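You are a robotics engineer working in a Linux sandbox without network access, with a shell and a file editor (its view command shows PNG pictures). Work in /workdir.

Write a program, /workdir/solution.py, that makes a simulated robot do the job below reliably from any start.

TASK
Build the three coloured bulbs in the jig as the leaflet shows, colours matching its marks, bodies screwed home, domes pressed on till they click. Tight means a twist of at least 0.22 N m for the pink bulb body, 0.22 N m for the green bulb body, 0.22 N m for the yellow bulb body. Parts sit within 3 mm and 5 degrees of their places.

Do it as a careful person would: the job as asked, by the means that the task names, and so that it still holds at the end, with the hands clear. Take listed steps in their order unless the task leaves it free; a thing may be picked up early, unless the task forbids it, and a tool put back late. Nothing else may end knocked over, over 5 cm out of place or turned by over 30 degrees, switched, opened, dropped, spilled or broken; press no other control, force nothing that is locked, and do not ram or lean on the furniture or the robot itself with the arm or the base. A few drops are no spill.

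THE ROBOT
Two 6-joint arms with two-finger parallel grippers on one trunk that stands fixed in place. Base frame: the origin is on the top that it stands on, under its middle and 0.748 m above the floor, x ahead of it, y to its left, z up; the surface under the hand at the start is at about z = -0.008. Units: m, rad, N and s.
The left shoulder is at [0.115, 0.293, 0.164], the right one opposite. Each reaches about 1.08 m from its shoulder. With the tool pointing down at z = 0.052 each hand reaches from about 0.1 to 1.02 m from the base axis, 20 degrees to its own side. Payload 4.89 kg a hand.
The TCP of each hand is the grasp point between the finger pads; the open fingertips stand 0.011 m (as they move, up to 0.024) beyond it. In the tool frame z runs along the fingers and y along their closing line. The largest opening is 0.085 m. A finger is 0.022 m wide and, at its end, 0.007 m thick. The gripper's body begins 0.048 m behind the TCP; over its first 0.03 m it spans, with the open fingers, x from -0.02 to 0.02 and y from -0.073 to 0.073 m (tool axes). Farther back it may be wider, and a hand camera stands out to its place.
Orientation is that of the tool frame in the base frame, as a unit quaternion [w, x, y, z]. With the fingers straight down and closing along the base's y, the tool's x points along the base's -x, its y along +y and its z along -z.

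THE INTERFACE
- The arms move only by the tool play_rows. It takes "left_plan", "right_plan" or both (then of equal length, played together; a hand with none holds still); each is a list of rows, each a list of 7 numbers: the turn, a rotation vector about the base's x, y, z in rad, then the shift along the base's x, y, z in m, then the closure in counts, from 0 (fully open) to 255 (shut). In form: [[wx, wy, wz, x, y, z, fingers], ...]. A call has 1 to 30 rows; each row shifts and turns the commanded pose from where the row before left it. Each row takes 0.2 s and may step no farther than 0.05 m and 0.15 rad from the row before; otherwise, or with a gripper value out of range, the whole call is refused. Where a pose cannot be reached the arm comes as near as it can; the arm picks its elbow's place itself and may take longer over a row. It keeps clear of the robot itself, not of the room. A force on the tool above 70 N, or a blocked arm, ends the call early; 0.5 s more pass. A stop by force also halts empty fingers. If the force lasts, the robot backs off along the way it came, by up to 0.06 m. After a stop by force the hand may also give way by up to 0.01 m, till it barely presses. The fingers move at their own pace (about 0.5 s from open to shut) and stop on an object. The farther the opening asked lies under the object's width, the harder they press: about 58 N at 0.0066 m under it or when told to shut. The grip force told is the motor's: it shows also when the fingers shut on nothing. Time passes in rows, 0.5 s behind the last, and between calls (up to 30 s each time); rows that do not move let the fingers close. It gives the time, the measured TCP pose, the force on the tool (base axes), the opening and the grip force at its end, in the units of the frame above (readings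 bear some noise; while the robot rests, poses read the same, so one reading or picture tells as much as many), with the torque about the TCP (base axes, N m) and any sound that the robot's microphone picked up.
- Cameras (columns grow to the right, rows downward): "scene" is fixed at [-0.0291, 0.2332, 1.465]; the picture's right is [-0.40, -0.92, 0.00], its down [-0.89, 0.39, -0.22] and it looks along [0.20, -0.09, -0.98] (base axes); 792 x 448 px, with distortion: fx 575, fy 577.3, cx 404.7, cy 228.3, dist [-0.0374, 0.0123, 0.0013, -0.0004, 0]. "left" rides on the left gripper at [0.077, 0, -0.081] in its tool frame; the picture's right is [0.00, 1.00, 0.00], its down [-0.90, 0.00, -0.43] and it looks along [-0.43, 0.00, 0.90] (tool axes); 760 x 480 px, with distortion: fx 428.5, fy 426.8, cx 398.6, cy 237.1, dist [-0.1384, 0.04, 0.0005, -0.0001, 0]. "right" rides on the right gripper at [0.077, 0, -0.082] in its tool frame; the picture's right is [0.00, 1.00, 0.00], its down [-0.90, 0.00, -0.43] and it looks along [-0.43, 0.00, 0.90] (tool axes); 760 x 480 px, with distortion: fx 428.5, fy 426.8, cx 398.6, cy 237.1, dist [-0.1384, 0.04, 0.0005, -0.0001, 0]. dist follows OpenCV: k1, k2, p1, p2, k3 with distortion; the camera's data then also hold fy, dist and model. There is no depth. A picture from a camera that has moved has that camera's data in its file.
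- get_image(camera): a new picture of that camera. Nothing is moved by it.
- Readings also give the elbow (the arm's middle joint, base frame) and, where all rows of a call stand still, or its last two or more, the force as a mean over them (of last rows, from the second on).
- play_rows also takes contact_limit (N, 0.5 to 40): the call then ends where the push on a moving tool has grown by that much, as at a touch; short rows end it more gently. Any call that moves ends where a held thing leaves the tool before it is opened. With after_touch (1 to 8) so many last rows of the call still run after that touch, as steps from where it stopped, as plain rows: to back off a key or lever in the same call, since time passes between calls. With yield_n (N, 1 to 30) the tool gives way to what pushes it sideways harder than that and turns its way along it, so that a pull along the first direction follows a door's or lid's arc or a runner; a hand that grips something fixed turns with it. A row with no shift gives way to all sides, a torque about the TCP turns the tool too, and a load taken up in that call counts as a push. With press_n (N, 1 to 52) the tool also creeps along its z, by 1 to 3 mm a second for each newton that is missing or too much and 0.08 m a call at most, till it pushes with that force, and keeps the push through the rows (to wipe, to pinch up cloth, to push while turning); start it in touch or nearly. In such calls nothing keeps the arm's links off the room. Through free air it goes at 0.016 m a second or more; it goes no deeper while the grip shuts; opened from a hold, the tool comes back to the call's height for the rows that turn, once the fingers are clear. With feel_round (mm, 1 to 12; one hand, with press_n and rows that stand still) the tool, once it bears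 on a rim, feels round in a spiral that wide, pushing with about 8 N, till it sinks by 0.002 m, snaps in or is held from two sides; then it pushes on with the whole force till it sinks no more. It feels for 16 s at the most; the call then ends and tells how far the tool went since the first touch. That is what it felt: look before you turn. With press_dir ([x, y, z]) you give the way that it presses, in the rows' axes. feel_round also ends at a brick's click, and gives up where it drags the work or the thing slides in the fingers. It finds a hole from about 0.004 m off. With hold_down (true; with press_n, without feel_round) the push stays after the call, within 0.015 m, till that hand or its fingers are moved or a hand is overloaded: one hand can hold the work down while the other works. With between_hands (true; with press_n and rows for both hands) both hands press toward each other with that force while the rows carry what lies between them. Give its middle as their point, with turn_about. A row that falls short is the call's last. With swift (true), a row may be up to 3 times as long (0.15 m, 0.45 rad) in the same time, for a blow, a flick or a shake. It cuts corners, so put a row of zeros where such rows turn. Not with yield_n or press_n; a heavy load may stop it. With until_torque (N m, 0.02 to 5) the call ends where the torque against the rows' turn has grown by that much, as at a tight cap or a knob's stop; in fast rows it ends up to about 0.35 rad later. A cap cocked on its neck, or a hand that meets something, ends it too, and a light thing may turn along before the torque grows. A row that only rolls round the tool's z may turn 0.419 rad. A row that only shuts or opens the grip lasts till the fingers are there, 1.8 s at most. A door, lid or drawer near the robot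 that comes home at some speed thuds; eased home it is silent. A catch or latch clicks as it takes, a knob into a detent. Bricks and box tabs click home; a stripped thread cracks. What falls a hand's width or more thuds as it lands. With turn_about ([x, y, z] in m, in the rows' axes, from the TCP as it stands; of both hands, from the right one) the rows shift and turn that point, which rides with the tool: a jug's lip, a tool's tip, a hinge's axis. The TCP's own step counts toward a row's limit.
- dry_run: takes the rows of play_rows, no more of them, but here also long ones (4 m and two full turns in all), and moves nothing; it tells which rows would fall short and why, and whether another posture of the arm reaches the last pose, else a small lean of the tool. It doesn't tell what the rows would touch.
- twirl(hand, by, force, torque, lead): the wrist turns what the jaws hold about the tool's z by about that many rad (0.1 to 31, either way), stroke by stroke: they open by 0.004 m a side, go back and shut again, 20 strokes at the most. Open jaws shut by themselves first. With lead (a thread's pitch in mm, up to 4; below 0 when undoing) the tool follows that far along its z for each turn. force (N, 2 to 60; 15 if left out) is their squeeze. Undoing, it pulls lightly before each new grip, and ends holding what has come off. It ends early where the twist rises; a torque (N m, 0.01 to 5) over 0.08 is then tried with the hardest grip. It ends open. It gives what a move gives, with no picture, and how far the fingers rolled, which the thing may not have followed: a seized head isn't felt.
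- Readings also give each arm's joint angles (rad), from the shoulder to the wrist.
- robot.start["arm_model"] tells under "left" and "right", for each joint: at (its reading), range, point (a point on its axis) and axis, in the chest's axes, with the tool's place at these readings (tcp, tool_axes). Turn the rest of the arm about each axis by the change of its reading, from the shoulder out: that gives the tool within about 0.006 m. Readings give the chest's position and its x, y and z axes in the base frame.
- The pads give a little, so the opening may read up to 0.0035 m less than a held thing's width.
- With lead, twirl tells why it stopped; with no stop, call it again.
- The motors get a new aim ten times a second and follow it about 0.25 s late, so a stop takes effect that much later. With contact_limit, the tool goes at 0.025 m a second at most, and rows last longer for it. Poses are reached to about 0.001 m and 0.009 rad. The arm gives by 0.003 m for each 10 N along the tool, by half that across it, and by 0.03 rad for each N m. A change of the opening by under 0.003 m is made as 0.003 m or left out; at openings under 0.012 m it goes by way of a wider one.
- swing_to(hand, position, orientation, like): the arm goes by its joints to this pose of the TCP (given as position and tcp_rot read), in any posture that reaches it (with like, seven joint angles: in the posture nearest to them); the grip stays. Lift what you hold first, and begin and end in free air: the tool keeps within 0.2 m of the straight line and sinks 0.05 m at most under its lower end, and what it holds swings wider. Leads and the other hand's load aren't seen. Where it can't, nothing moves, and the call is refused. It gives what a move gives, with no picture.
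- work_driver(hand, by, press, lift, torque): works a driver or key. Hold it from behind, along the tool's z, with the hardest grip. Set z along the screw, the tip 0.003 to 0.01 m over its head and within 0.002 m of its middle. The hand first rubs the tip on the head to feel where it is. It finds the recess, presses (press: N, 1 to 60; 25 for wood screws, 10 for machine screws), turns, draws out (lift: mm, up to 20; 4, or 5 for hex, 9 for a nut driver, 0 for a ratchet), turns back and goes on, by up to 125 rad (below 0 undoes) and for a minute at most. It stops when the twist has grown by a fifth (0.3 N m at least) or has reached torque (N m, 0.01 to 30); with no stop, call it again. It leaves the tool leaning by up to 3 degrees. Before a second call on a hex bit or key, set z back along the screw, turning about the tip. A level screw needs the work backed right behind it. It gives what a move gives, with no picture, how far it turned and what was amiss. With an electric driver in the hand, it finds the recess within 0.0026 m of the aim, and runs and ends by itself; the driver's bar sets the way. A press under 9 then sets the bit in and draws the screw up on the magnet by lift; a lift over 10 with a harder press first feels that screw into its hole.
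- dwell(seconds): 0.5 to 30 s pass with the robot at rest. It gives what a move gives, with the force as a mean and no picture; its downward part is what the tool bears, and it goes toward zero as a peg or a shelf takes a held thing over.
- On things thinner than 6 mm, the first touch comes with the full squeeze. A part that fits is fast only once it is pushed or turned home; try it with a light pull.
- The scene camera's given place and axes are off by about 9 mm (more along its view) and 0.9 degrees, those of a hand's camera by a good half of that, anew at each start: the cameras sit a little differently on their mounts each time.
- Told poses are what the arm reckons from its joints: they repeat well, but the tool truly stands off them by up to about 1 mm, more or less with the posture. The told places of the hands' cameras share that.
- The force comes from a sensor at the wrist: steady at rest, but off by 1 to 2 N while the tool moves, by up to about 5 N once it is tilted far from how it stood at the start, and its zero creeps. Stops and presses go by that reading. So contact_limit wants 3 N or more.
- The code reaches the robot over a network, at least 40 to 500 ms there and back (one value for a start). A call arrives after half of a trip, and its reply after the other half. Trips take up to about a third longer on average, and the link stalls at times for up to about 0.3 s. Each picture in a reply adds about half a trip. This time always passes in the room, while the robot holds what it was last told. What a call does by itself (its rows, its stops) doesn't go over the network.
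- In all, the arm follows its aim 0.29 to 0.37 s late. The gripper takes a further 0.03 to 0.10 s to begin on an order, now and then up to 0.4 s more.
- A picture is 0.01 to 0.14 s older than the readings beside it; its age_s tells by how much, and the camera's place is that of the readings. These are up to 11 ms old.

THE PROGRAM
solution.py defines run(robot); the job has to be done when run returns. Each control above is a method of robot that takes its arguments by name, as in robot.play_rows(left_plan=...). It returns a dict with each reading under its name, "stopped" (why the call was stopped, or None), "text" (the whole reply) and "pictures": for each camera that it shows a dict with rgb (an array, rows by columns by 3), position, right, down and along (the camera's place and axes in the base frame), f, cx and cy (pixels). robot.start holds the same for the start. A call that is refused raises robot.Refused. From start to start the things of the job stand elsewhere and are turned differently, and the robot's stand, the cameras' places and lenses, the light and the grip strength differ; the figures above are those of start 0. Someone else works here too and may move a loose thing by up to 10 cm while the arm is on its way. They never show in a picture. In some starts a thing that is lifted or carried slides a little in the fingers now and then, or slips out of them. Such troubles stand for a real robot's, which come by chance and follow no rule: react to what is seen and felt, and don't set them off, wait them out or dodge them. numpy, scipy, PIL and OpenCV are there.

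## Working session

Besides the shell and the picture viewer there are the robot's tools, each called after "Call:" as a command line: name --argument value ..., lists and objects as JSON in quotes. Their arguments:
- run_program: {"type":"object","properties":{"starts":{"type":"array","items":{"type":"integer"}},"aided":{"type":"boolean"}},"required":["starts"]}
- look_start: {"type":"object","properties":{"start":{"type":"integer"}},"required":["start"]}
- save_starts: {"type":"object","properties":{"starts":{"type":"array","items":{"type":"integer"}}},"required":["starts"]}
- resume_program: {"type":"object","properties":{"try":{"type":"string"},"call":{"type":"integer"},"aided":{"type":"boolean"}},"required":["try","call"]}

Start 0 reads:
t: 0.0
left_position: [0.5567, 0.4903, 0.2854]
left_tcp_rot: [0.0, 0.0, 1.0, 0.0]
left_force: [0.0, -0.2, -0.2]
left_ft_torque: [0.02, 0.01, 0.01]
left_opening: 0.0852
left_finger_force: 0.0
left_joint angles: [-0.41, -0.009, 0.0, 1.738, 1.73, 1.571, -0.41]
left_elbow: [0.0588, 0.4119, 0.589]
right_position: [0.4728, 0.0422, 0.3052]
right_tcp_rot: [0.0, 0.0, 1.0, 0.0]
right_force: [0.1, 0.0, -0.1]
right_ft_torque: [-0.01, 0.02, 0.01]
right_opening: 0.0852
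right_finger_force: 0.0
right_joint angles: [0.625, 0.271, 0.0, 1.367, 1.637, 1.571, 0.623]
right_elbow: [0.1481, -0.3481, 0.573]
chest position: [-0.0002, -0.0001, 0.1637]
chest axes: [[1.0, 0.0, 0.0], [0.0, 1.0, 0.0], [0.0, 0.0, 1.0]]
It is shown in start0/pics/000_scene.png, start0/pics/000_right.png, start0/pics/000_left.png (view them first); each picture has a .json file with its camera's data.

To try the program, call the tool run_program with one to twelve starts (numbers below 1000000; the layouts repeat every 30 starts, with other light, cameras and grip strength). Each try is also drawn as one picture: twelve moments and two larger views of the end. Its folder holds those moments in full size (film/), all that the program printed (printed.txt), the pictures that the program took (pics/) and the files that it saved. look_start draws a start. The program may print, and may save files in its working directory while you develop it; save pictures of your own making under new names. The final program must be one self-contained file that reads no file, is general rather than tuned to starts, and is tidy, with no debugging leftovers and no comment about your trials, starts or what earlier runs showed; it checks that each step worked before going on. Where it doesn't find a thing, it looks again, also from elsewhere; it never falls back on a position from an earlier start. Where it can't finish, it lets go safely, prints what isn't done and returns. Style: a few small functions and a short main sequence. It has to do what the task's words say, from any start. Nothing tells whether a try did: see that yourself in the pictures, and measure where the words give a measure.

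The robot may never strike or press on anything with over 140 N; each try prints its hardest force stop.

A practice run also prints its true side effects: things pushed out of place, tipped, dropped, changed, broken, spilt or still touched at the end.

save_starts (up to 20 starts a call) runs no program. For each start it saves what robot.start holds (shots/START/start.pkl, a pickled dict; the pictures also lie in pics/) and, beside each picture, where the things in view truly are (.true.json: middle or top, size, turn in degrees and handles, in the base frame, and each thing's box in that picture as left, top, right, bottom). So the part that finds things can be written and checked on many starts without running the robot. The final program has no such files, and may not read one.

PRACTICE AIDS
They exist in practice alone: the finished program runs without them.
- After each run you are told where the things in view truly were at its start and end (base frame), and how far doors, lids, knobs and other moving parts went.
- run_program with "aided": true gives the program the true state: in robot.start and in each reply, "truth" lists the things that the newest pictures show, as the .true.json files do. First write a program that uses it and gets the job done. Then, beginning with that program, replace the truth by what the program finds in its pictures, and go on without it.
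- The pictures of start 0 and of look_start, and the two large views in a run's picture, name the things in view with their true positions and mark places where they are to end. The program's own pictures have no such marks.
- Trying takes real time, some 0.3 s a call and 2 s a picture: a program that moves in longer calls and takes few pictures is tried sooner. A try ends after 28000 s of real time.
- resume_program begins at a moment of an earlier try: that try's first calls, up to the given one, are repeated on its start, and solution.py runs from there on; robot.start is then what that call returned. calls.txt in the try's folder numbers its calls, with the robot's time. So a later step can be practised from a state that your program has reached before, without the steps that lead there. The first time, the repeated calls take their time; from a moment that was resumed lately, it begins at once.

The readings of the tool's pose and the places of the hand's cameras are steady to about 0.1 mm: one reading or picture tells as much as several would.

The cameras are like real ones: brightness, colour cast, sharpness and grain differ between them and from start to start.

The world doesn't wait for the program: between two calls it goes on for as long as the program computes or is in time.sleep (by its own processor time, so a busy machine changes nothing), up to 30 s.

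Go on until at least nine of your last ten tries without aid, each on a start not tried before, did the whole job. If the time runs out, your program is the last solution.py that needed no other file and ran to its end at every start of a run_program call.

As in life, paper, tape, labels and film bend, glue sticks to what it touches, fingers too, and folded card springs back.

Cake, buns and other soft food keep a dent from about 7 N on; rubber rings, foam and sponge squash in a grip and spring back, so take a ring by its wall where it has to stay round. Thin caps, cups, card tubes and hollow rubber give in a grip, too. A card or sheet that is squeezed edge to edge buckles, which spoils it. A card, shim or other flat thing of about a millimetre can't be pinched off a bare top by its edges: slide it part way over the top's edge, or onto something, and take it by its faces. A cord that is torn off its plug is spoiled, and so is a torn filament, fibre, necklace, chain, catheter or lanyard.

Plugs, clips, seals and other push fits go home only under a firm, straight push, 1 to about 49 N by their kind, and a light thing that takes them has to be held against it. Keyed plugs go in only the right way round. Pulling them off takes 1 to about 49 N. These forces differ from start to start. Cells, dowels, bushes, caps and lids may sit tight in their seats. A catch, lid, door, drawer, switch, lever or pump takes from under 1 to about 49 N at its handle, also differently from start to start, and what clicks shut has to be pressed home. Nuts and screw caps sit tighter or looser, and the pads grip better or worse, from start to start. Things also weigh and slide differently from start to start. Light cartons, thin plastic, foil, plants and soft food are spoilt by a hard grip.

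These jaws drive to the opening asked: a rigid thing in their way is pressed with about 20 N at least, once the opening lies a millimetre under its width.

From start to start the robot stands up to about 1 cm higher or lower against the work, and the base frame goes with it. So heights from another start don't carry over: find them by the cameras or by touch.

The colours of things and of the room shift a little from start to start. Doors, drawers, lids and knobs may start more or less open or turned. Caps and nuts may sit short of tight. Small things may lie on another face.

```bash
cd /workdir && ls -laR . | head -50 && cat start0/pics/*.json; nproc; python3 -c "import cv2, scipy, numpy; print(cv2.__version__, scipy.__version__, numpy.__version__)"
```

```text
.:
total 16
drwxr-xr-x  4 agent agent 4096 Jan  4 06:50 .
drwxr-xr-x 22 root  root  4096 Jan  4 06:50 ..
drwxr-xr-x  2 agent agent 4096 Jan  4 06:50 pics
drwxr-xr-x  3 agent agent 4096 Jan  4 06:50 start0

./pics:
total 8
drwxr-xr-x 2 agent agent 4096 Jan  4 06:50 .
drwxr-xr-x 4 agent agent 4096 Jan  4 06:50 ..

./start0:
total 12
drwxr-xr-x 3 agent agent 4096 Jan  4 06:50 .
drwxr-xr-x 4 agent agent 4096 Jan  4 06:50 ..
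drwxr-xr-x 2 agent agent 4096 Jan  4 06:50 pics

./start0/pics:
total 1328
drwxr-xr-x 2 agent agent   4096 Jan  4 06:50 .
drwxr-xr-x 3 agent agent   4096 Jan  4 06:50 ..
-rw-r--r-- 1 agent agent    271 Jan  1  1970 000_left.json
-rw-r--r-- 1 agent agent 436758 Jan  1  1970 000_left.png
-rw-r--r-- 1 agent agent    268 Jan  1  1970 000_right.json
-rw-r--r-- 1 agent agent 395316 Jan  1  1970 000_right.png
-rw-r--r-- 1 agent agent    277 Jan  1  1970 000_scene.json
-rw-r--r-- 1 agent agent 499965 Jan  1  1970 000_scene.png
{"position": [0.4797, 0.4899, 0.3668], "right": [-0.0013, 1.0, 0.0001], "down": [0.9028, 0.0011, 0.4301], "along": [0.4301, 0.0007, -0.9028], "f": 428.5, "cx": 398.6, "cy": 237.1, "fy": 426.8, "dist": [-0.1384, 0.04, 0.0005, -0.0001, 0], "model": "radial", "age_s": 0.03}{"position": [0.397, 0.0427, 0.3865], "right": [-0.001, 1.0, 0.0004], "down": [0.903, 0.0007, 0.4295], "along": [0.4295, 0.0009, -0.903], "f": 428.5, "cx": 398.6, "cy": 237.1, "fy": 426.8, "dist": [-0.1384, 0.04, 0.0005, -0.0001, 0], "model": "radial", "age_s": 0.042}{"position": [-0.0291, 0.2332, 1.465], "right": [-0.4026, -0.9154, 0.0], "down": [-0.8935, 0.393, -0.2173], "along": [0.1989, -0.0875, -0.9761], "f": 575.0, "cx": 404.7, "cy": 228.3, "fy": 577.3, "dist": [-0.0374, 0.0123, 0.0013, -0.0004, 0], "model": "radial", "age_s": 0.093}2
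4.12.0 1.16.1 2.3.5
```

View /workdir/start0/pics/000_scene.png

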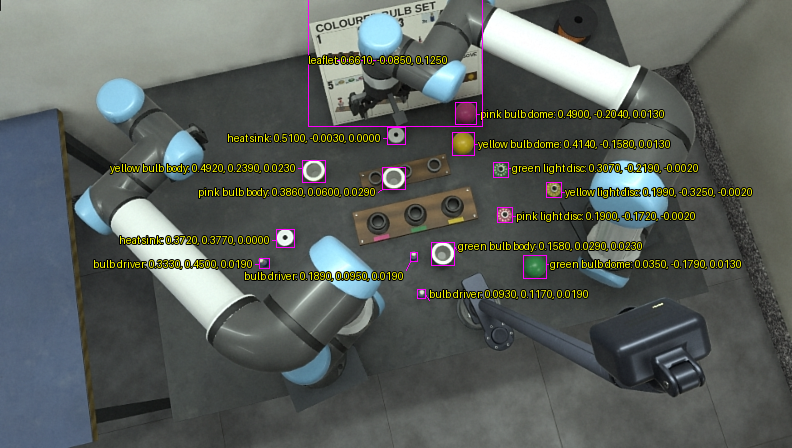

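View /workdir/start0/pics/000_right.png

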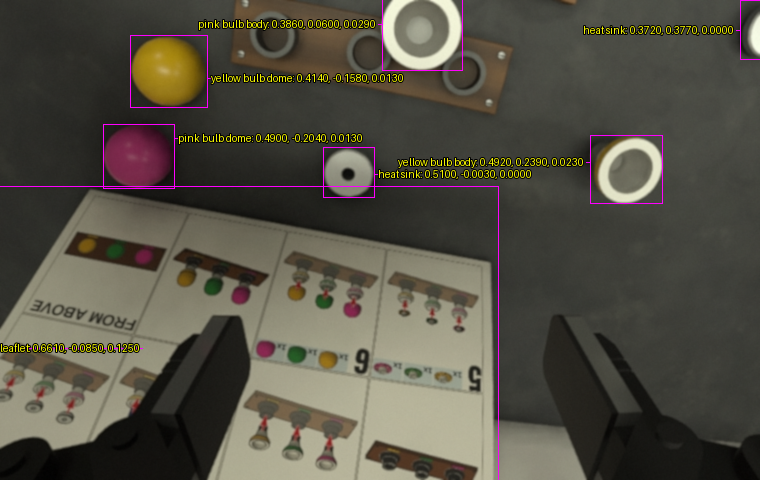

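View /workdir/start0/pics/000_left.png

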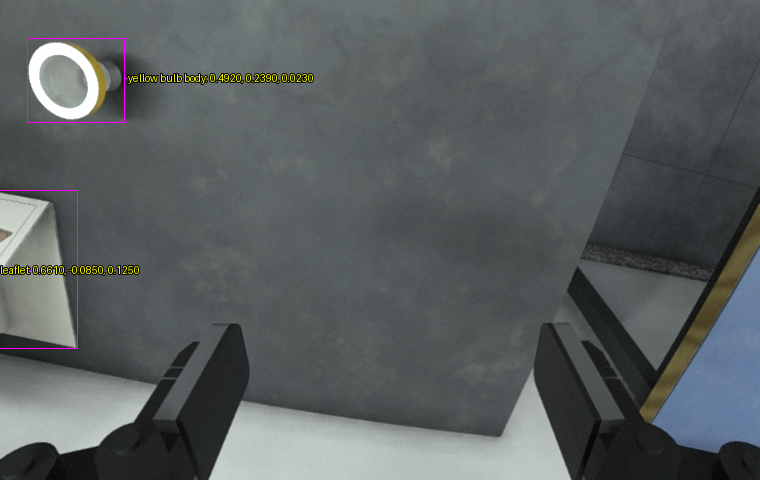

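Call:
save_starts --starts '[0,1,2,3,4,5,6,7,8,9,10,11,12,13,14,15,16,17,18,19]'

```text
shots/0: start.pkl, pics/000_scene.true.json, pics/000_right.true.json, pics/000_left.true.json
shots/1: start.pkl, pics/000_scene.true.json, pics/000_right.true.json, pics/000_left.true.json
shots/2: start.pkl, pics/000_scene.true.json, pics/000_right.true.json, pics/000_left.true.json
shots/3: start.pkl, pics/000_scene.true.json, pics/000_right.true.json, pics/000_left.true.json
shots/4: start.pkl, pics/000_scene.true.json, pics/000_right.true.json, pics/000_left.true.json
shots/5: start.pkl, pics/000_scene.true.json, pics/000_right.true.json, pics/000_left.true.json
shots/6: start.pkl, pics/000_scene.true.json, pics/000_right.true.json, pics/000_left.true.json
shots/7: start.pkl, pics/000_scene.true.json, pics/000_right.true.json, pics/000_left.true.json
shots/8: start.pkl, pics/000_scene.true.json, pics/000_right.true.json, pics/000_left.true.json
shots/9: start.pkl, pics/000_scene.true.json, pics/000_right.true.json, pics/000_left.true.json
shots/10: start.pkl, pics/000_scene.true.json, pics/000_right.true.json, pics/000_left.true.json
shots/11: start.pkl, pics/000_scene.true.json, pics/000_right.true.json, pics/000_left.true.json
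shots/12: start.pkl, pics/000_scene.true.json, pics/000_right.true.json, pics/000_left.true.json
shots/13: start.pkl, pics/000_scene.true.json, pics/000_right.true.json, pics/000_left.true.json
shots/14: start.pkl, pics/000_scene.true.json, pics/000_right.true.json, pics/000_left.true.json
shots/15: start.pkl, pics/000_scene.true.json, pics/000_right.true.json, pics/000_left.true.json
shots/16: start.pkl, pics/000_scene.true.json, pics/000_right.true.json, pics/000_left.true.json
shots/17: start.pkl, pics/000_scene.true.json, pics/000_right.true.json, pics/000_left.true.json
shots/18: start.pkl, pics/000_scene.true.json, pics/000_right.true.json, pics/000_left.true.json
shots/19: start.pkl, pics/000_scene.true.json, pics/000_right.true.json, pics/000_left.true.json
```

Call:
look_start --start 1

```text
t: 0.0
left_position: [0.5338, 0.3474, 0.3408]
left_tcp_rot: [0.0, 0.0, 1.0, 0.0]
left_force: [0.1, -0.1, -0.1]
left_ft_torque: [0.01, 0.01, 0.0]
left_opening: 0.0851
left_finger_force: 0.0
left_joint angles: [-0.133, -0.075, 0.0, 1.66, 1.585, 1.571, -0.133]
left_elbow: [0.0289, 0.4092, 0.5881]
right_position: [0.5572, -0.0566, 0.3548]
right_tcp_rot: [-0.001, -0.001, 1.0, 0.0]
right_force: [0.0, 0.2, 0.1]
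right_ft_torque: [-0.03, 0.0, 0.01]
right_opening: 0.0851
right_finger_force: 0.1
right_joint angles: [0.412, 0.262, 0.0, 1.251, 1.513, 1.571, 0.408]
right_elbow: [0.158, -0.3701, 0.5749]
chest position: [-0.0, -0.0001, 0.1639]
chest axes: [[1.0, -0.0003, 0.0], [0.0003, 1.0, 0.0], [0.0, 0.0, 1.0]]
pictures: runs/002_start1/pics/000_scene.png, runs/002_start1/pics/000_right.png, runs/002_start1/pics/000_left.png
```

Call:
save_starts --starts '[20,21,22,23,24,25,26,27,28,29]'

```text
shots/20: start.pkl, pics/000_scene.true.json, pics/000_right.true.json, pics/000_left.true.json
shots/21: start.pkl, pics/000_scene.true.json, pics/000_right.true.json, pics/000_left.true.json
shots/22: start.pkl, pics/000_scene.true.json, pics/000_right.true.json, pics/000_left.true.json
shots/23: start.pkl, pics/000_scene.true.json, pics/000_right.true.json, pics/000_left.true.json
shots/24: start.pkl, pics/000_scene.true.json, pics/000_right.true.json, pics/000_left.true.json
shots/25: start.pkl, pics/000_scene.true.json, pics/000_right.true.json, pics/000_left.true.json
shots/26: start.pkl, pics/000_scene.true.json, pics/000_right.true.json, pics/000_left.true.json
shots/27: start.pkl, pics/000_scene.true.json, pics/000_right.true.json, pics/000_left.true.json
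shots/28: start.pkl, pics/000_scene.true.json, pics/000_right.true.json, pics/000_left.true.json
shots/29: start.pkl, pics/000_scene.true.json, pics/000_right.true.json, pics/000_left.true.json
```

```bash
cd /workdir && ls shots/0 shots/0/pics; cat shots/0/pics/000_scene.true.json; echo; python3 -c "
import pickle
d=pickle.load(open('shots/0/start.pkl','rb'))
for k,v in d.items():
    if k=='pictures':
        for c,p in v.items(): print(c,{a:(b if a!='rgb' else b.shape) for a,b in p.items()})
    else: print(k,repr(v))
"
```

```text
shots/0:
pics
start.pkl

shots/0/pics:
000_left.json
000_left.png
000_left.true.json
000_right.json
000_right.png
000_right.true.json
000_scene.json
000_scene.png
000_scene.true.json
{"time_s": 0.0, "things": [{"name": "bulb driver", "centre": [0.189, 0.095, 0.019], "size": [0.02, 0.02, 0.053], "yaw": -157.0, "tilt": 0, "foot_top_z": [-0.008, 0.045], "box": [410, 252, 417, 261]}, {"name": "heat sink", "centre": [0.372, 0.377, 0.0], "size": [0.046, 0.044, 0.015], "yaw": 58.0, "tilt": 0, "foot_top_z": [-0.008, 0.007], "box": [276, 229, 294, 247]}, {"name": "pink light disc", "centre": [0.19, -0.172, -0.002], "size": [0.04, 0.04, 0.012], "yaw": 16.0, "tilt": 0, "foot_top_z": [-0.008, 0.004], "box": [497, 207, 512, 222]}, {"name": "bulb driver", "centre": [0.333, 0.45, 0.019], "size": [0.02, 0.02, 0.053], "yaw": 172.0, "tilt": 0, "foot_top_z": [-0.008, 0.045], "box": [259, 258, 269, 268]}, {"name": "heat sink", "centre": [0.51, -0.003, 0.0], "size": [0.046, 0.044, 0.015], "yaw": -33.0, "tilt": 0, "foot_top_z": [-0.008, 0.007], "box": [387, 127, 405, 144]}, {"name": "green light disc", "centre": [0.307, -0.219, -0.002], "size": [0.04, 0.04, 0.012], "yaw": 131.0, "tilt": 0, "foot_top_z": [-0.008, 0.004], "box": [493, 162, 508, 177]}, {"name": "bulb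 driver", "centre": [0.093, 0.117, 0.019], "size": [0.02, 0.02, 0.053], "yaw": 167.0, "tilt": 0, "foot_top_z": [-0.008, 0.045], "box": [417, 289, 425, 298]}, {"name": "yellow light disc", "centre": [0.199, -0.325, -0.002], "size": [0.04, 0.04, 0.012], "yaw": 7.0, "tilt": 0, "foot_top_z": [-0.008, 0.004], "box": [546, 182, 561, 197]}, {"name": "pink bulb body", "centre": [0.386, 0.06, 0.029], "size": [0.056, 0.053, 0.062], "yaw": -84.0, "tilt": 0, "foot_top_z": [-0.002, 0.06], "box": [382, 167, 405, 189]}, {"name": "pink bulb dome", "centre": [0.49, -0.204, 0.013], "size": [0.057, 0.057, 0.042], "yaw": 168.0, "tilt": 0, "foot_top_z": [-0.008, 0.034], "box": [455, 102, 476, 124]}, {"name": "green bulb body", "centre": [0.158, 0.029, 0.023], "size": [0.056, 0.053, 0.062], "yaw": 157.0, "tilt": 0, "foot_top_z": [-0.008, 0.054], "box": [431, 242, 454, 265]}, {"name": "green bulb dome", "centre": [0.035, -0.179, 0.013], "size": [0.057, 0.057, 0.042], "yaw": 176.0, "tilt": 0, "foot_top_z": [-0.008, 0.034], "box": [523, 255, 546, 278]}, {"name": "yellow bulb body", "centre": [0.492, 0.239, 0.023], "size": [0.056, 0.053, 0.062], "yaw": -120.0, "tilt": 0, "foot_top_z": [-0.008, 0.054], "box": [302, 160, 325, 182]}, {"name": "yellow bulb dome", "centre": [0.414, -0.158, 0.013], "size": [0.057, 0.057, 0.042], "yaw": -77.0, "tilt": 0, "foot_top_z": [-0.008, 0.034], "box": [452, 132, 474, 155]}, {"name": "leaflet", "centre": [0.661, -0.085, 0.125], "size": [0.42, 0.193, 0.265], "yaw": -102.0, "tilt": 0, "foot_top_z": [-0.008, 0.257], "box": [308, -4, 482, 126]}]}
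stopped None
text 't: 0.0\nleft_position: [0.5567, 0.4903, 0.2854]\nleft_tcp_rot: [0.0, 0.0, 1.0, 0.0]\nleft_force: [0.0, -0.2, -0.2]\nleft_ft_torque: [0.02, 0.01, 0.01]\nleft_opening: 0.0852\nleft_finger_force: 0.0\nleft_joint angles: [-0.41, -0.009, 0.0, 1.738, 1.73, 1.571, -0.41]\nleft_elbow: [0.0588, 0.4119, 0.589]\nright_position: [0.4728, 0.0422, 0.3052]\nright_tcp_rot: [0.0, 0.0, 1.0, 0.0]\nright_force: [0.1, 0.0, -0.1]\nright_ft_torque: [-0.01, 0.02, 0.01]\nright_opening: 0.0852\nright_finger_force: 0.0\nright_joint angles: [0.625, 0.271, 0.0, 1.367, 1.637, 1.571, 0.623]\nright_elbow: [0.1481, -0.3481, 0.573]\nchest position: [-0.0002, -0.0001, 0.1637]\nchest axes: [[1.0, 0.0, 0.0], [0.0, 1.0, 0.0], [0.0, 0.0, 1.0]]'
t 0.0
left_position [0.5567, 0.4903, 0.2854]
left_tcp_rot [0.0, 0.0, 1.0, 0.0]
left_force [0.0, -0.2, -0.2]
left_ft_torque [0.02, 0.01, 0.01]
left_opening 0.0852
left_finger_force 0.0
left_joint angles [-0.41, -0.009, 0.0, 1.738, 1.73, 1.571, -0.41]
left_elbow [0.0588, 0.4119, 0.589]
right_position [0.4728, 0.0422, 0.3052]
right_tcp_rot [0.0, 0.0, 1.0, 0.0]
right_force [0.1, 0.0, -0.1]
right_ft_torque [-0.01, 0.02, 0.01]
right_opening 0.0852
right_finger_force 0.0
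right_joint angles [0.625, 0.271, 0.0, 1.367, 1.637, 1.571, 0.623]
right_elbow [0.1481, -0.3481, 0.573]
chest position [-0.0002, -0.0001, 0.1637]
chest axes [[1.0, 0.0, 0.0], [0.0, 1.0, 0.0], [0.0, 0.0, 1.0]]
scene {'position': array([-0.0291,  0.2332,  1.465 ]), 'right': array([-0.4026, -0.9154,  0.    ]), 'down': array([-0.8935,  0.393 , -0.2173]), 'along': array([ 0.1989, -0.0875, -0.9761]), 'f': 575.0, 'cx': 404.7, 'cy': 228.3, 'fy': 577.3, 'dist': array([-0.0374,  0.0123,  0.0013, -0.0004,  0.    ]), 'model': 'radial', 'age_s': 0.093, 'rgb': (448, 792, 3)}
right {'position': array([0.397 , 0.0427, 0.3865]), 'right': array([-1.e-03,  1.e+00,  4.e-04]), 'down': array([9.030e-01, 7.000e-04, 4.295e-01]), 'along': array([ 4.295e-01,  9.000e-04, -9.030e-01]), 'f': 428.5, 'cx': 398.6, 'cy': 237.1, 'fy': 426.8, 'dist': array([-1.384e-01,  4.000e-02,  5.000e-04, -1.000e-04,  0.000e+00]), 'model': 'radial', 'age_s': 0.042, 'rgb': (480, 760, 3)}
left {'position': array([0.4797, 0.4899, 0.3668]), 'right': array([-1.3e-03,  1.0e+00,  1.0e-04]), 'down': array([0.9028, 0.0011, 0.4301]), 'along': array([ 4.301e-01,  7.000e-04, -9.028e-01]), 'f': 428.5, 'cx': 398.6, 'cy': 237.1, 'fy': 426.8, 'dist': array([-1.384e-01,  4.000e-02,  5.000e-04, -1.000e-04,  0.000e+00]), 'model': 'radial', 'age_s': 0.03, 'rgb': (480, 760, 3)}
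arm_model {'left': {'at': [-0.41103, -0.0096, 0.00017, 1.738, 1.7291, 1.57045, -0.41068], 'range': [[-2.96706, 2.96706], [-1.65806, 1.95477], [0.0, 0.0], [0.03491, 2.86234], [-1.15192, 4.76475], [-2.96706, 2.96706], [-3.05433, 3.05433]], 'point': [[0.06, 0.42, 0.0], [0.1151, 0.2935, 0.0], [0.1151, 0.2935, 0.0], [0.0591, 0.412, 0.425], [0.414, 0.5666, 0.3635], [0.4647, 0.4502, 0.3635], [0.5565, 0.4902, 0.2636]], 'axis': [[0.0, 0.0, -1.0], [-0.3995, 0.9167, 0.0], [0.0, 0.0, 0.0], [-0.3995, 0.9167, 0.0], [0.3995, -0.9167, 0.0], [0.9167, 0.3995, 0.0007], [-0.0008, 0.0, 1.0]], 'slides': [False, False, False, False, False, False, False], 'tcp': [0.5566, 0.4902, 0.1215], 'tool_axes': [[-1.0, -0.0004, -0.0008], [-0.0004, 1.0, 0.0], [0.0008, 0.0, -1.0]]}, 'right': {'at': [0.62413, 0.2714, 0.0, 1.36642, 1.63764, 1.57062, 0.62396], 'range': [[-2.96706, 2.96706], [-1.65806, 1.95477], [0.0, 0.0], [0.03491, 2.86234], [-1.15192, 4.76475], [-2.96706, 2.96706], [-3.05433, 3.05433]], 'point': [[0.06, -0.42, 0.0], [-0.0206, -0.308, 0.0], [-0.0206, -0.308, 0.0], [0.1484, -0.3478, 0.4095], [0.4658, -0.1192, 0.3833], [0.3915, -0.0161, 0.3833], [0.4727, 0.0423, 0.2833]], 'axis': [[0.0, 0.0, 1.0], [-0.5843, 0.8115, 0.0], [0.0, 0.0, 0.0], [-0.5843, 0.8115, 0.0], [0.5843, -0.8115, 0.0], [-0.8115, -0.5843, 0.0], [-0.0001, 0.0001, -1.0]], 'slides': [False, False, False, False, False, False, False], 'tcp': [0.4727, 0.0423, 0.1412], 'tool_axes': [[-1.0, -0.0001, 0.0001], [-0.0001, 1.0, 0.0001], [-0.0001, 0.0001, -1.0]]}}
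```

View /workdir/runs/002_start1/pics/000_scene.png

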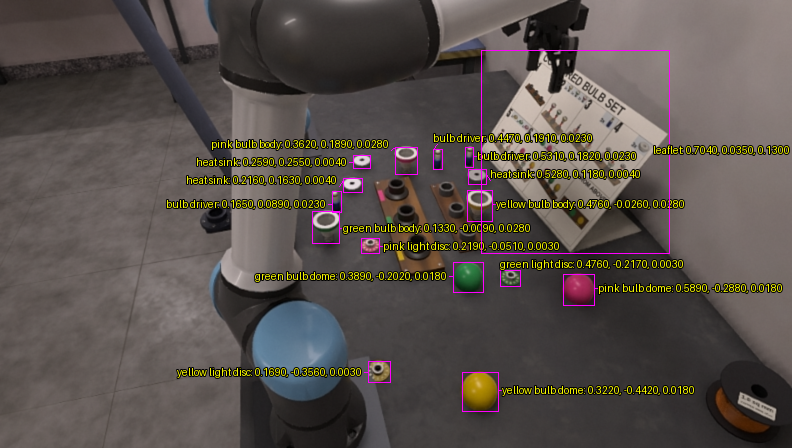

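```bash
cd /workdir && mkdir -p tmp && python3 -c "
import cv2, numpy as np
for g in range(5):
    ims=[]
    for s in range(g*6,g*6+6):
        im=cv2.imread(f'shots/{s}/pics/000_scene.png'); cv2.putText(im,str(s),(10,30),0,1,(0,255,255),2); ims.append(im)
    cv2.imwrite(f'tmp/scenes{g}.png',np.vstack([np.hstack(ims[i:i+2]) for i in (0,2,4)]))
"
python3 - <<'E'
import json,pickle
for s in range(30):
    d=pickle.load(open(f'/workdir/shots/{s}/start.pkl','rb'))
    T={}
    for c in ('scene','left','right'):
        for t in json.load(open(f'/workdir/shots/{s}/pics/000_{c}.true.json'))['things']:
            T[(t['name'],tuple(t['centre']))]=t
    p=d['pictures']['scene']
    print('START',s,'cam',p['position'],p['f'],'L',d['left_position'],'R',d['right_position'],len(T))
    print('   ',' | '.join(f"{k[0].replace('bulb ','').replace('light ','')} {k[1][0]:.2f},{k[1][1]:.2f},{T[k]['foot_top_z'][0]}"+(f" TILT{T[k]['tilt']}" if T[k]['tilt'] else '') for k in sorted(T)))
E
```

```text
START 0 cam [-0.0291  0.2332  1.465 ] 575.0 L [0.5567, 0.4903, 0.2854] R [0.4728, 0.0422, 0.3052] 15
    driver 0.09,0.12,-0.008 | driver 0.19,0.10,-0.008 | driver 0.33,0.45,-0.008 | green body 0.16,0.03,-0.008 | green dome 0.04,-0.18,-0.008 | green disc 0.31,-0.22,-0.008 | heat sink 0.37,0.38,-0.008 | heat sink 0.51,-0.00,-0.008 | leaflet 0.66,-0.09,-0.008 | pink body 0.39,0.06,-0.002 | pink dome 0.49,-0.20,-0.008 | pink disc 0.19,-0.17,-0.008 | yellow body 0.49,0.24,-0.008 | yellow dome 0.41,-0.16,-0.008 | yellow disc 0.20,-0.33,-0.008
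START 1 cam [ 0.1001 -0.8032  0.7481] 489.7 L [0.5338, 0.3474, 0.3408] R [0.5572, -0.0566, 0.3548] 16
    driver 0.17,0.09,-0.003 | driver 0.45,0.19,-0.003 | driver 0.53,0.18,-0.003 | green body 0.13,-0.01,-0.003 | green dome 0.39,-0.20,-0.003 | green disc 0.48,-0.22,-0.003 | heat sink 0.22,0.16,-0.003 | heat sink 0.26,0.26,-0.003 | heat sink 0.53,0.12,-0.003 | leaflet 0.70,0.04,-0.003 | pink body 0.36,0.19,-0.003 | pink dome 0.59,-0.29,-0.003 | pink disc 0.22,-0.05,-0.003 | yellow body 0.48,-0.03,-0.003 | yellow dome 0.32,-0.44,-0.003 | yellow disc 0.17,-0.36,-0.003
START 2 cam [ 0.0478 -0.6676  0.6375] 492.6 L [0.4597, 0.4944, 0.2789] R [0.4746, 0.0206, 0.2723] 14
    driver 0.10,0.20,-0.004 | driver 0.28,0.62,-0.004 | driver 0.54,0.48,-0.004 | green body 0.25,-0.05,-0.004 | green dome 0.50,0.16,-0.004 | green disc 0.14,-0.30,-0.004 | heat sink 0.22,0.42,-0.004 | heat sink 0.38,0.36,-0.004 | leaflet 0.66,0.15,-0.004 | pink dome 0.38,-0.17,-0.004 | pink disc 0.34,0.00,-0.004 | yellow body 0.49,0.34,-0.004 | yellow dome 0.44,-0.06,-0.004 | yellow disc 0.06,-0.09,-0.004
START 3 cam [-0.4708  0.7986  0.973 ] 582.0 L [0.5669, 0.4704, 0.3044] R [0.5605, 0.01, 0.3144] 14
    driver 0.20,0.04,-0.003 | driver 0.28,0.35,-0.003 | driver 0.30,0.41,-0.003 | green body 0.18,-0.05,-0.003 | green dome 0.59,-0.24,-0.003 | green disc 0.47,-0.09,-0.003 | heat sink 0.34,0.31,-0.003 | heat sink 0.48,0.21,-0.003 | leaflet 0.69,0.14,-0.003 | pink body 0.15,0.12,-0.003 | pink dome 0.33,-0.26,-0.003 | pink disc 0.28,-0.39,-0.003 | yellow dome 0.19,-0.17,-0.003 | yellow disc 0.35,-0.15,-0.003
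START 4 cam [-0.025   0.0412  1.0961] 407.2 L [0.56, 0.531, 0.3143] R [0.5583, -0.0559, 0.2791] 15
    driver 0.15,0.07,-0.009 | driver 0.20,0.23,-0.009 | driver 0.38,0.17,-0.009 | green body 0.31,-0.08,-0.03 TILT59 | green dome 0.23,-0.17,-0.009 | green disc 0.00,-0.20,-0.009 | heat sink 0.23,0.29,-0.009 | heat sink 0.40,0.25,-0.009 | leaflet 0.65,0.05,-0.009 | pink body 0.13,0.14,-0.009 | pink dome 0.54,-0.22,-0.009 | pink disc 0.10,-0.06,-0.009 | yellow body 0.44,-0.11,-0.009 | yellow dome 0.40,-0.24,-0.009 | yellow disc 0.10,-0.29,-0.009
START 5 cam [0.0582 0.765  0.6396] 525.1 L [0.4765, 0.3657, 0.29] R [0.6201, -0.1295, 0.2551] 16
    driver 0.33,0.27,-0.007 | driver 0.40,0.36,-0.007 | driver 0.52,0.16,-0.007 | green body 0.37,-0.14,-0.007 | green dome 0.36,-0.30,-0.007 | green disc 0.20,-0.11,-0.007 | heat sink 0.16,0.30,-0.007 | heat sink 0.29,0.43,-0.007 | heat sink 0.45,0.29,-0.007 | leaflet 0.68,-0.09,-0.007 | pink body 0.24,0.00,-0.007 | pink dome 0.47,-0.17,-0.007 | pink disc 0.18,-0.18,-0.007 | yellow body 0.19,0.19,-0.007 | yellow dome 0.49,-0.31,-0.007 | yellow disc 0.22,-0.36,-0.007
START 6 cam [-0.5169 -0.4261  0.4128] 582.0 L [0.3246, 0.766, 0.2843] R [0.5607, 0.0114, 0.3085] 15
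    driver 0.23,0.39,-0.006 | driver 0.29,0.42,-0.006 | driver 0.47,0.32,-0.006 | green body 0.28,-0.12,-0.006 | green dome 0.19,-0.34,-0.006 | green disc 0.44,-0.08,-0.006 | heat sink 0.15,0.35,-0.006 | heat sink 0.26,0.51,-0.006 | heat sink 0.46,0.48,-0.006 | leaflet 0.67,0.20,-0.006 | pink body 0.49,0.01,-0.006 | pink disc 0.14,0.06,-0.006 | yellow body 0.14,0.27,-0.006 | yellow dome 0.17,0.17,-0.006 | yellow disc 0.09,-0.01,-0.006
START 7 cam [ 0.1252 -0.9032  0.5574] 506.4 L [0.4151, 0.6046, 0.3421] R [0.467, 0.0864, 0.3386] 16
    driver 0.03,0.28,-0.008 | driver 0.33,0.38,-0.008 | driver 0.35,0.49,-0.008 | green body 0.32,-0.27,-0.008 | green dome 0.19,-0.21,-0.008 | green disc 0.12,-0.10,-0.008 | heat sink 0.18,0.38,-0.008 | heat sink 0.45,0.29,-0.008 | heat sink 0.45,0.06,-0.008 | leaflet 0.64,-0.01,-0.008 | pink body 0.11,-0.01,-0.008 | pink dome 0.28,-0.17,-0.008 | pink disc 0.43,-0.14,-0.008 | yellow body 0.15,0.18,-0.008 | yellow dome 0.28,-0.42,-0.008 | yellow disc 0.45,-0.24,-0.008
START 8 cam [0.1631 0.1842 1.1139] 492.1 L [0.559, 0.0487, 0.309] R [0.1979, -0.766, 0.3288] 16
    driver 0.13,0.14,-0.006 | driver 0.18,-0.05,-0.006 | driver 0.38,0.03,-0.006 | green body 0.17,-0.24,-0.006 | green dome 0.36,-0.43,-0.006 | green disc 0.20,-0.34,-0.006 | heat sink 0.07,0.09,-0.006 | heat sink 0.18,0.30,-0.006 | heat sink 0.48,0.07,-0.006 | leaflet 0.70,-0.11,-0.006 | pink body 0.52,-0.18,-0.006 | pink dome 0.20,-0.47,-0.006 | pink disc 0.14,-0.56,-0.006 | yellow body 0.24,0.10,-0.006 | yellow dome 0.46,-0.37,-0.006 | yellow disc 0.41,-0.55,-0.006
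START 9 cam [ 0.3072 -0.9249  0.6581] 508.4 L [0.5376, 0.1591, 0.2738] R [0.5506, -0.3099, 0.2807] 16
    driver 0.26,-0.20,-0.008 | driver 0.42,0.37,-0.008 | driver 0.46,0.27,-0.008 | green body 0.39,-0.09,-0.032 TILT60 | green dome 0.20,-0.29,-0.008 | green disc 0.24,-0.15,-0.008 | heat sink 0.13,0.23,-0.008 | heat sink 0.14,-0.03,-0.008 | heat sink 0.35,0.20,-0.008 | leaflet 0.68,-0.03,-0.008 | pink body 0.41,-0.34,-0.008 | pink dome 0.58,-0.44,-0.008 | pink disc 0.43,-0.48,-0.008 | yellow body 0.28,0.14,-0.008 | yellow dome 0.23,-0.47,-0.008 | yellow disc 0.54,-0.27,-0.008
START 10 cam [-0.2568  1.7822  1.5119] 582.0 L [0.4529, 0.4592, 0.3487] R [0.474, 0.0308, 0.3103] 13
    driver 0.21,0.31,0.0 | driver 0.55,0.25,0.0 | green body 0.26,-0.05,0.0 | green disc 0.08,-0.24,0.0 | heat sink 0.20,0.23,0.0 | heat sink 0.41,0.47,0.0 | heat sink 0.47,0.33,0.0 | leaflet 0.68,0.10,0.0 | pink body 0.31,0.38,0.0 | pink dome 0.43,-0.12,0.0 | pink disc 0.23,-0.16,0.0 | yellow body 0.54,0.46,0.0 | yellow disc 0.34,-0.20,0.0
START 11 cam [ 0.0117 -0.7901  0.4979] 540.4 L [0.4249, 0.5533, 0.2562] R [0.4718, 0.0515, 0.2714] 15
    driver 0.26,0.27,-0.001 | driver 0.26,0.59,-0.001 | driver 0.39,0.32,-0.001 | green body 0.45,-0.28,-0.001 | green dome 0.18,-0.29,-0.001 | green disc 0.18,-0.17,-0.001 | heat sink 0.40,0.43,-0.001 | heat sink 0.48,0.26,-0.001 | heat sink 0.53,0.11,-0.001 | leaflet 0.69,0.01,-0.001 | pink body 0.38,0.16,-0.015 TILT60 | pink dome 0.45,-0.13,-0.001 | yellow body 0.23,0.20,-0.001 | yellow dome 0.28,-0.16,-0.001 | yellow disc 0.34,-0.35,-0.001
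START 12 cam [-0.1119 -0.0827  1.1101] 473.5 L [0.6257, 0.3893, 0.3437] R [0.5892, -0.0848, 0.2608] 15
    driver 0.12,0.19,-0.006 | driver 0.43,0.21,-0.006 | driver 0.50,0.07,-0.006 | green body 0.38,-0.15,-0.006 | green dome 0.11,-0.29,-0.006 | green disc 0.27,-0.16,-0.006 | heat sink 0.28,0.42,-0.006 | heat sink 0.41,0.34,-0.006 | heat sink 0.63,0.21,-0.006 | leaflet 0.64,-0.07,-0.006 | pink body 0.18,0.12,-0.006 | pink dome 0.10,-0.12,-0.006 | pink disc 0.17,-0.20,-0.006 | yellow body 0.32,0.30,-0.006 | yellow dome 0.17,0.00,-0.006
START 13 cam [ 0.234  -0.7535  0.8878] 557.0 L [0.4648, 0.6127, 0.2867] R [0.3859, 0.0446, 0.3092] 16
    driver 0.16,0.00,-0.006 | driver 0.37,0.25,-0.006 | driver 0.40,0.35,-0.006 | green body 0.21,0.22,-0.006 | green dome 0.48,0.04,-0.006 | green disc 0.16,-0.28,-0.006 | heat sink 0.08,0.29,-0.006 | heat sink 0.13,0.10,-0.006 | heat sink 0.18,0.32,-0.006 | leaflet 0.66,0.02,-0.006 | pink body 0.04,0.14,-0.006 | pink dome 0.20,-0.42,-0.006 | pink disc 0.29,-0.19,-0.006 | yellow body 0.41,0.15,-0.006 | yellow dome 0.43,-0.16,-0.006 | yellow disc 0.50,-0.32,-0.006
START 14 cam [-0.4709 -0.7078  1.5689] 582.0 L [0.6071, 0.1884, 0.2866] R [0.6624, -0.3559, 0.2943] 16
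    driver 0.13,-0.11,-0.001 | driver 0.16,0.32,-0.001 | driver 0.42,0.14,-0.001 | green body 0.52,0.13,-0.001 | green dome 0.30,-0.41,-0.001 | green disc 0.52,0.00,-0.001 | heat sink 0.15,-0.03,-0.001 | heat sink 0.23,0.40,-0.001 | heat sink 0.60,0.20,-0.001 | leaflet 0.69,-0.08,-0.001 | pink body 0.25,-0.01,-0.001 | pink dome 0.41,-0.27,-0.001 | pink disc 0.20,-0.10,-0.001 | yellow body 0.28,0.25,-0.001 | yellow dome 0.04,-0.15,-0.001 | yellow disc 0.39,-0.38,-0.001
START 15 cam [0.0046 0.2223 1.0953] 568.3 L [0.5008, 0.3871, 0.3525] R [0.5609, -0.0042, 0.3159] 15
    driver 0.23,0.15,-0.008 | driver 0.47,0.24,-0.008 | green body 0.36,-0.14,-0.033 TILT74 | green dome 0.06,-0.25,-0.008 | green disc 0.51,-0.28,-0.008 | heat sink 0.14,0.16,-0.008 | heat sink 0.16,0.03,-0.008 | heat sink 0.51,0.02,-0.008 | leaflet 0.67,-0.15,-0.008 | pink body 0.30,0.11,-0.008 | pink dome 0.37,-0.35,-0.008 | pink disc 0.36,-0.50,-0.008 | yellow body 0.24,0.23,-0.008 | yellow dome 0.15,-0.12,-0.008 | yellow disc 0.17,-0.25,-0.008
START 16 cam [ 0.123  -0.1097  1.071 ] 483.3 L [0.5412, 0.1478, 0.3074] R [0.5823, -0.3898, 0.2989] 16
    driver 0.23,0.00,-0.006 | driver 0.40,0.23,-0.006 | driver 0.55,0.23,-0.006 | flex spool 0.67,-0.69,-0.006 | green body 0.35,-0.20,-0.006 | green dome 0.33,-0.49,-0.006 | green disc 0.19,-0.17,-0.006 | heat sink 0.26,0.19,-0.006 | heat sink 0.47,0.07,-0.006 | heat sink 0.50,0.15,-0.006 | leaflet 0.65,-0.17,-0.006 | pink body 0.41,-0.31,-0.006 | pink dome 0.32,-0.32,-0.006 | yellow body 0.15,-0.04,-0.006 | yellow dome 0.22,-0.26,-0.006 | yellow disc 0.21,-0.47,-0.006
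START 17 cam [0.2238 0.8711 0.7178] 582.0 L [0.6179, 0.5033, 0.3226] R [0.553, -0.0928, 0.33] 16
    driver 0.41,0.34,-0.006 | driver 0.54,0.27,-0.006 | driver 0.54,0.19,-0.006 | green body 0.36,-0.22,-0.006 | green dome 0.41,-0.33,-0.006 | green disc 0.44,-0.18,-0.006 | heat sink 0.15,-0.02,-0.006 | heat sink 0.39,0.24,-0.006 | heat sink 0.56,0.34,-0.006 | leaflet 0.70,0.05,-0.006 | pink body 0.52,0.08,-0.032 TILT74 | pink dome 0.39,-0.41,-0.006 | pink disc 0.22,-0.05,-0.006 | yellow body 0.20,0.06,-0.006 | yellow dome 0.14,-0.18,-0.006 | yellow disc 0.28,-0.20,-0.006
START 18 cam [0.3491 1.1414 0.8477] 582.0 L [0.5133, 0.4354, 0.3526] R [0.4745, 0.0115, 0.257] 16
    driver 0.39,0.42,-0.004 | driver 0.49,0.33,-0.004 | driver 0.55,0.38,-0.004 | green body 0.43,-0.15,-0.004 | green dome 0.12,-0.12,-0.004 | green disc 0.33,-0.22,-0.004 | heat sink 0.35,0.30,-0.004 | heat sink 0.41,0.20,-0.004 | heat sink 0.43,0.32,-0.004 | leaflet 0.68,0.04,-0.004 | pink body 0.52,-0.22,-0.004 | pink dome 0.20,-0.21,-0.004 | pink disc 0.40,-0.35,-0.004 | yellow body 0.21,0.20,-0.004 | yellow dome 0.08,-0.28,-0.004 | yellow disc 0.12,0.01,-0.004
START 19 cam [-0.3389 -0.9189  0.8622] 582.0 L [0.4816, 0.356, 0.2628] R [0.561, -0.0065, 0.3063] 14
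    driver 0.12,0.11,-0.007 | driver 0.20,0.15,-0.007 | driver 0.27,0.45,-0.007 | green dome 0.36,-0.38,-0.007 | green disc 0.09,0.05,-0.007 | heat sink 0.25,0.26,-0.007 | heat sink 0.35,0.34,-0.007 | heat sink 0.46,0.29,-0.007 | leaflet 0.63,-0.03,-0.007 | pink body 0.46,0.21,-0.007 | pink dome 0.42,-0.27,-0.007 | pink disc 0.27,-0.33,-0.007 | yellow body 0.40,0.44,-0.007 | yellow dome 0.28,-0.19,-0.007
START 20 cam [0.0422 0.0837 1.1289] 422.4 L [0.5274, 0.1889, 0.2852] R [0.5141, -0.3245, 0.3363] 16
    driver 0.25,0.25,-0.007 | driver 0.25,0.17,-0.007 | driver 0.47,0.05,-0.007 | green body 0.14,0.05,-0.007 | green dome 0.34,-0.44,-0.007 | green disc 0.36,-0.33,-0.007 | heat sink 0.31,0.35,-0.007 | heat sink 0.34,0.14,-0.007 | heat sink 0.42,0.26,-0.007 | leaflet 0.64,-0.14,-0.007 | pink body 0.40,-0.25,-0.007 | pink dome 0.46,-0.15,-0.007 | pink disc -0.04,-0.17,-0.007 | yellow body 0.16,0.23,-0.007 | yellow dome 0.25,-0.37,-0.007 | yellow disc -0.07,-0.44,-0.007
START 21 cam [0.1182 0.6656 0.6907] 582.0 L [0.5582, 0.0627, 0.3199] R [0.5229, -0.3733, 0.3467] 16
    driver 0.16,-0.09,-0.004 | driver 0.35,-0.01,-0.004 | driver 0.51,-0.00,-0.004 | green body 0.21,-0.47,-0.004 | green dome 0.30,-0.38,-0.004 | green disc 0.09,-0.23,-0.004 | heat sink 0.11,-0.04,-0.004 | heat sink 0.23,0.25,-0.004 | heat sink 0.36,0.24,-0.004 | leaflet 0.60,-0.27,-0.004 | pink body 0.34,0.07,-0.004 | pink dome 0.39,-0.50,-0.004 | pink disc 0.19,-0.15,-0.004 | yellow body 0.47,-0.07,-0.004 | yellow dome 0.21,-0.34,-0.004 | yellow disc 0.39,-0.34,-0.004
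START 22 cam [-0.4404  0.2821  1.1506] 582.0 L [0.3876, -0.023, 0.3561] R [0.5194, -0.5846, 0.346] 16
    driver 0.10,-0.09,-0.002 | driver 0.33,0.05,-0.002 | driver 0.39,0.22,-0.002 | green body 0.60,-0.40,-0.002 | green dome 0.41,-0.62,-0.002 | green disc 0.40,-0.26,-0.002 | heat sink 0.08,0.11,-0.002 | heat sink 0.40,0.03,-0.002 | heat sink 0.48,-0.03,-0.002 | leaflet 0.65,-0.08,-0.002 | pink body 0.21,-0.20,-0.002 | pink dome 0.27,-0.57,-0.002 | pink disc 0.12,-0.21,-0.002 | yellow body 0.30,-0.37,-0.002 | yellow dome 0.17,-0.65,-0.002 | yellow disc 0.45,-0.42,-0.002
START 23 cam [0.0827 0.2131 1.1176] 523.2 L [0.5008, 0.3686, 0.2774] R [0.5439, -0.1365, 0.3471] 16
    driver 0.20,-0.04,-0.008 | driver 0.20,0.26,-0.008 | driver 0.29,0.44,-0.008 | green body 0.37,-0.23,-0.008 | green dome 0.26,-0.28,-0.008 | green disc 0.20,-0.44,-0.008 | heat sink 0.10,0.02,-0.008 | heat sink 0.35,0.18,-0.008 | heat sink 0.44,0.14,-0.008 | leaflet 0.66,0.04,-0.008 | pink body 0.35,0.04,-0.032 TILT60 | pink dome 0.06,-0.28,-0.008 | pink disc 0.15,-0.36,-0.008 | yellow body 0.29,0.28,-0.008 | yellow dome 0.09,-0.08,-0.008 | yellow disc 0.27,-0.38,-0.008
START 24 cam [ 0.0469 -0.1109  1.1811] 458.9 L [0.5514, 0.1055, 0.2795] R [0.2468, -0.7394, 0.305] 16
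    driver 0.21,0.29,-0.007 | driver 0.29,0.25,-0.007 | driver 0.47,-0.22,-0.007 | green body 0.45,-0.30,-0.007 | green dome 0.02,-0.21,-0.007 | green disc 0.16,-0.56,-0.007 | heat sink 0.19,-0.09,-0.007 | heat sink 0.25,0.06,-0.007 | heat sink 0.50,-0.01,-0.007 | leaflet 0.65,-0.10,-0.007 | pink body 0.13,-0.21,-0.007 | pink dome 0.34,-0.39,-0.007 | pink disc 0.18,-0.36,-0.007 | yellow body 0.11,0.00,-0.007 | yellow dome 0.38,-0.52,-0.007 | yellow disc 0.29,-0.56,-0.007
START 25 cam [0.0981 0.2127 1.1411] 496.3 L [0.4064, 0.5034, 0.3173] R [0.4746, -0.0096, 0.292] 16
    driver 0.25,0.23,-0.005 | driver 0.33,0.24,-0.005 | driver 0.38,0.28,-0.005 | green body 0.47,0.23,-0.005 | green dome 0.24,-0.26,-0.005 | green disc 0.20,0.03,-0.005 | heat sink 0.20,0.43,-0.005 | heat sink 0.43,0.37,-0.005 | heat sink 0.53,0.09,-0.005 | leaflet 0.68,0.05,-0.005 | pink body 0.31,0.32,-0.005 | pink dome 0.45,-0.17,-0.005 | pink disc 0.50,-0.37,-0.005 | yellow body 0.40,0.04,-0.005 | yellow dome 0.11,-0.07,-0.005 | yellow disc 0.55,-0.22,-0.005
START 26 cam [-9.350e-02 -6.000e-04  8.307e-01] 359.6 L [0.46, 0.4756, 0.2608] R [0.474, 0.0275, 0.2559] 14
    driver 0.23,0.14,-0.005 | green body 0.23,-0.25,-0.005 | green dome 0.15,0.00,-0.005 | green disc 0.14,0.13,-0.005 | heat sink 0.10,0.24,-0.005 | heat sink 0.31,0.32,-0.005 | heat sink 0.49,0.26,-0.005 | leaflet 0.65,-0.08,-0.005 | pink body 0.25,0.07,-0.005 | pink dome 0.47,-0.13,-0.005 | pink disc 0.31,-0.35,-0.005 | yellow body 0.35,-0.13,-0.005 | yellow dome 0.34,-0.45,-0.005 | yellow disc 0.02,-0.25,-0.005
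START 27 cam [-0.0178  0.0206  1.1257] 461.9 L [0.4998, 0.3228, 0.2926] R [0.5522, -0.0971, 0.2532] 16
    driver 0.12,0.22,-0.002 | driver 0.18,0.28,-0.002 | driver 0.46,0.32,-0.002 | green body 0.17,-0.00,-0.002 | green dome 0.13,-0.25,-0.002 | green disc 0.29,-0.34,-0.002 | heat sink 0.22,0.14,-0.002 | heat sink 0.26,0.29,-0.002 | heat sink 0.32,0.41,-0.002 | leaflet 0.70,0.01,-0.002 | pink body 0.24,-0.17,-0.002 | pink dome 0.55,-0.29,-0.002 | pink disc 0.16,-0.08,-0.002 | yellow body 0.52,-0.07,-0.002 | yellow dome 0.43,-0.29,-0.002 | yellow disc 0.42,-0.20,-0.002
START 28 cam [ 0.0664 -0.2298  1.1251] 462.6 L [0.4714, -0.0545, 0.2951] R [0.5036, -0.6241, 0.275] 15
    driver 0.10,-0.16,-0.006 | driver 0.18,-0.01,-0.006 | driver 0.37,0.02,-0.006 | flex spool 0.83,-0.64,-0.006 | green body 0.42,-0.41,-0.006 | green dome 0.28,-0.60,-0.006 | green disc 0.06,-0.30,-0.006 | heat sink 0.18,-0.18,-0.006 | heat sink 0.19,0.18,-0.006 | heat sink 0.31,0.25,-0.006 | leaflet 0.62,-0.01,-0.006 | pink body 0.47,-0.14,-0.006 | pink disc 0.43,-0.30,-0.006 | yellow body 0.23,0.08,-0.006 | yellow dome 0.54,-0.32,-0.006
START 29 cam [ 0.0536 -0.6763  0.678 ] 558.3 L [0.5526, 0.3169, 0.3163] R [0.5489, -0.1163, 0.3454] 15
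    driver 0.32,0.22,-0.007 | driver 0.37,-0.03,-0.007 | driver 0.49,0.34,-0.007 | green body 0.41,0.12,-0.007 | green dome 0.37,-0.19,-0.007 | green disc 0.37,-0.36,-0.007 | heat sink 0.40,0.28,-0.007 | heat sink 0.47,0.22,-0.007 | heat sink 0.51,-0.09,-0.007 | leaflet 0.68,-0.06,-0.007 | pink body 0.23,-0.05,-0.007 | pink dome 0.46,-0.29,-0.007 | pink disc 0.18,-0.21,-0.007 | yellow body 0.27,0.10,-0.007 | yellow disc 0.32,-0.28,-0.007
```

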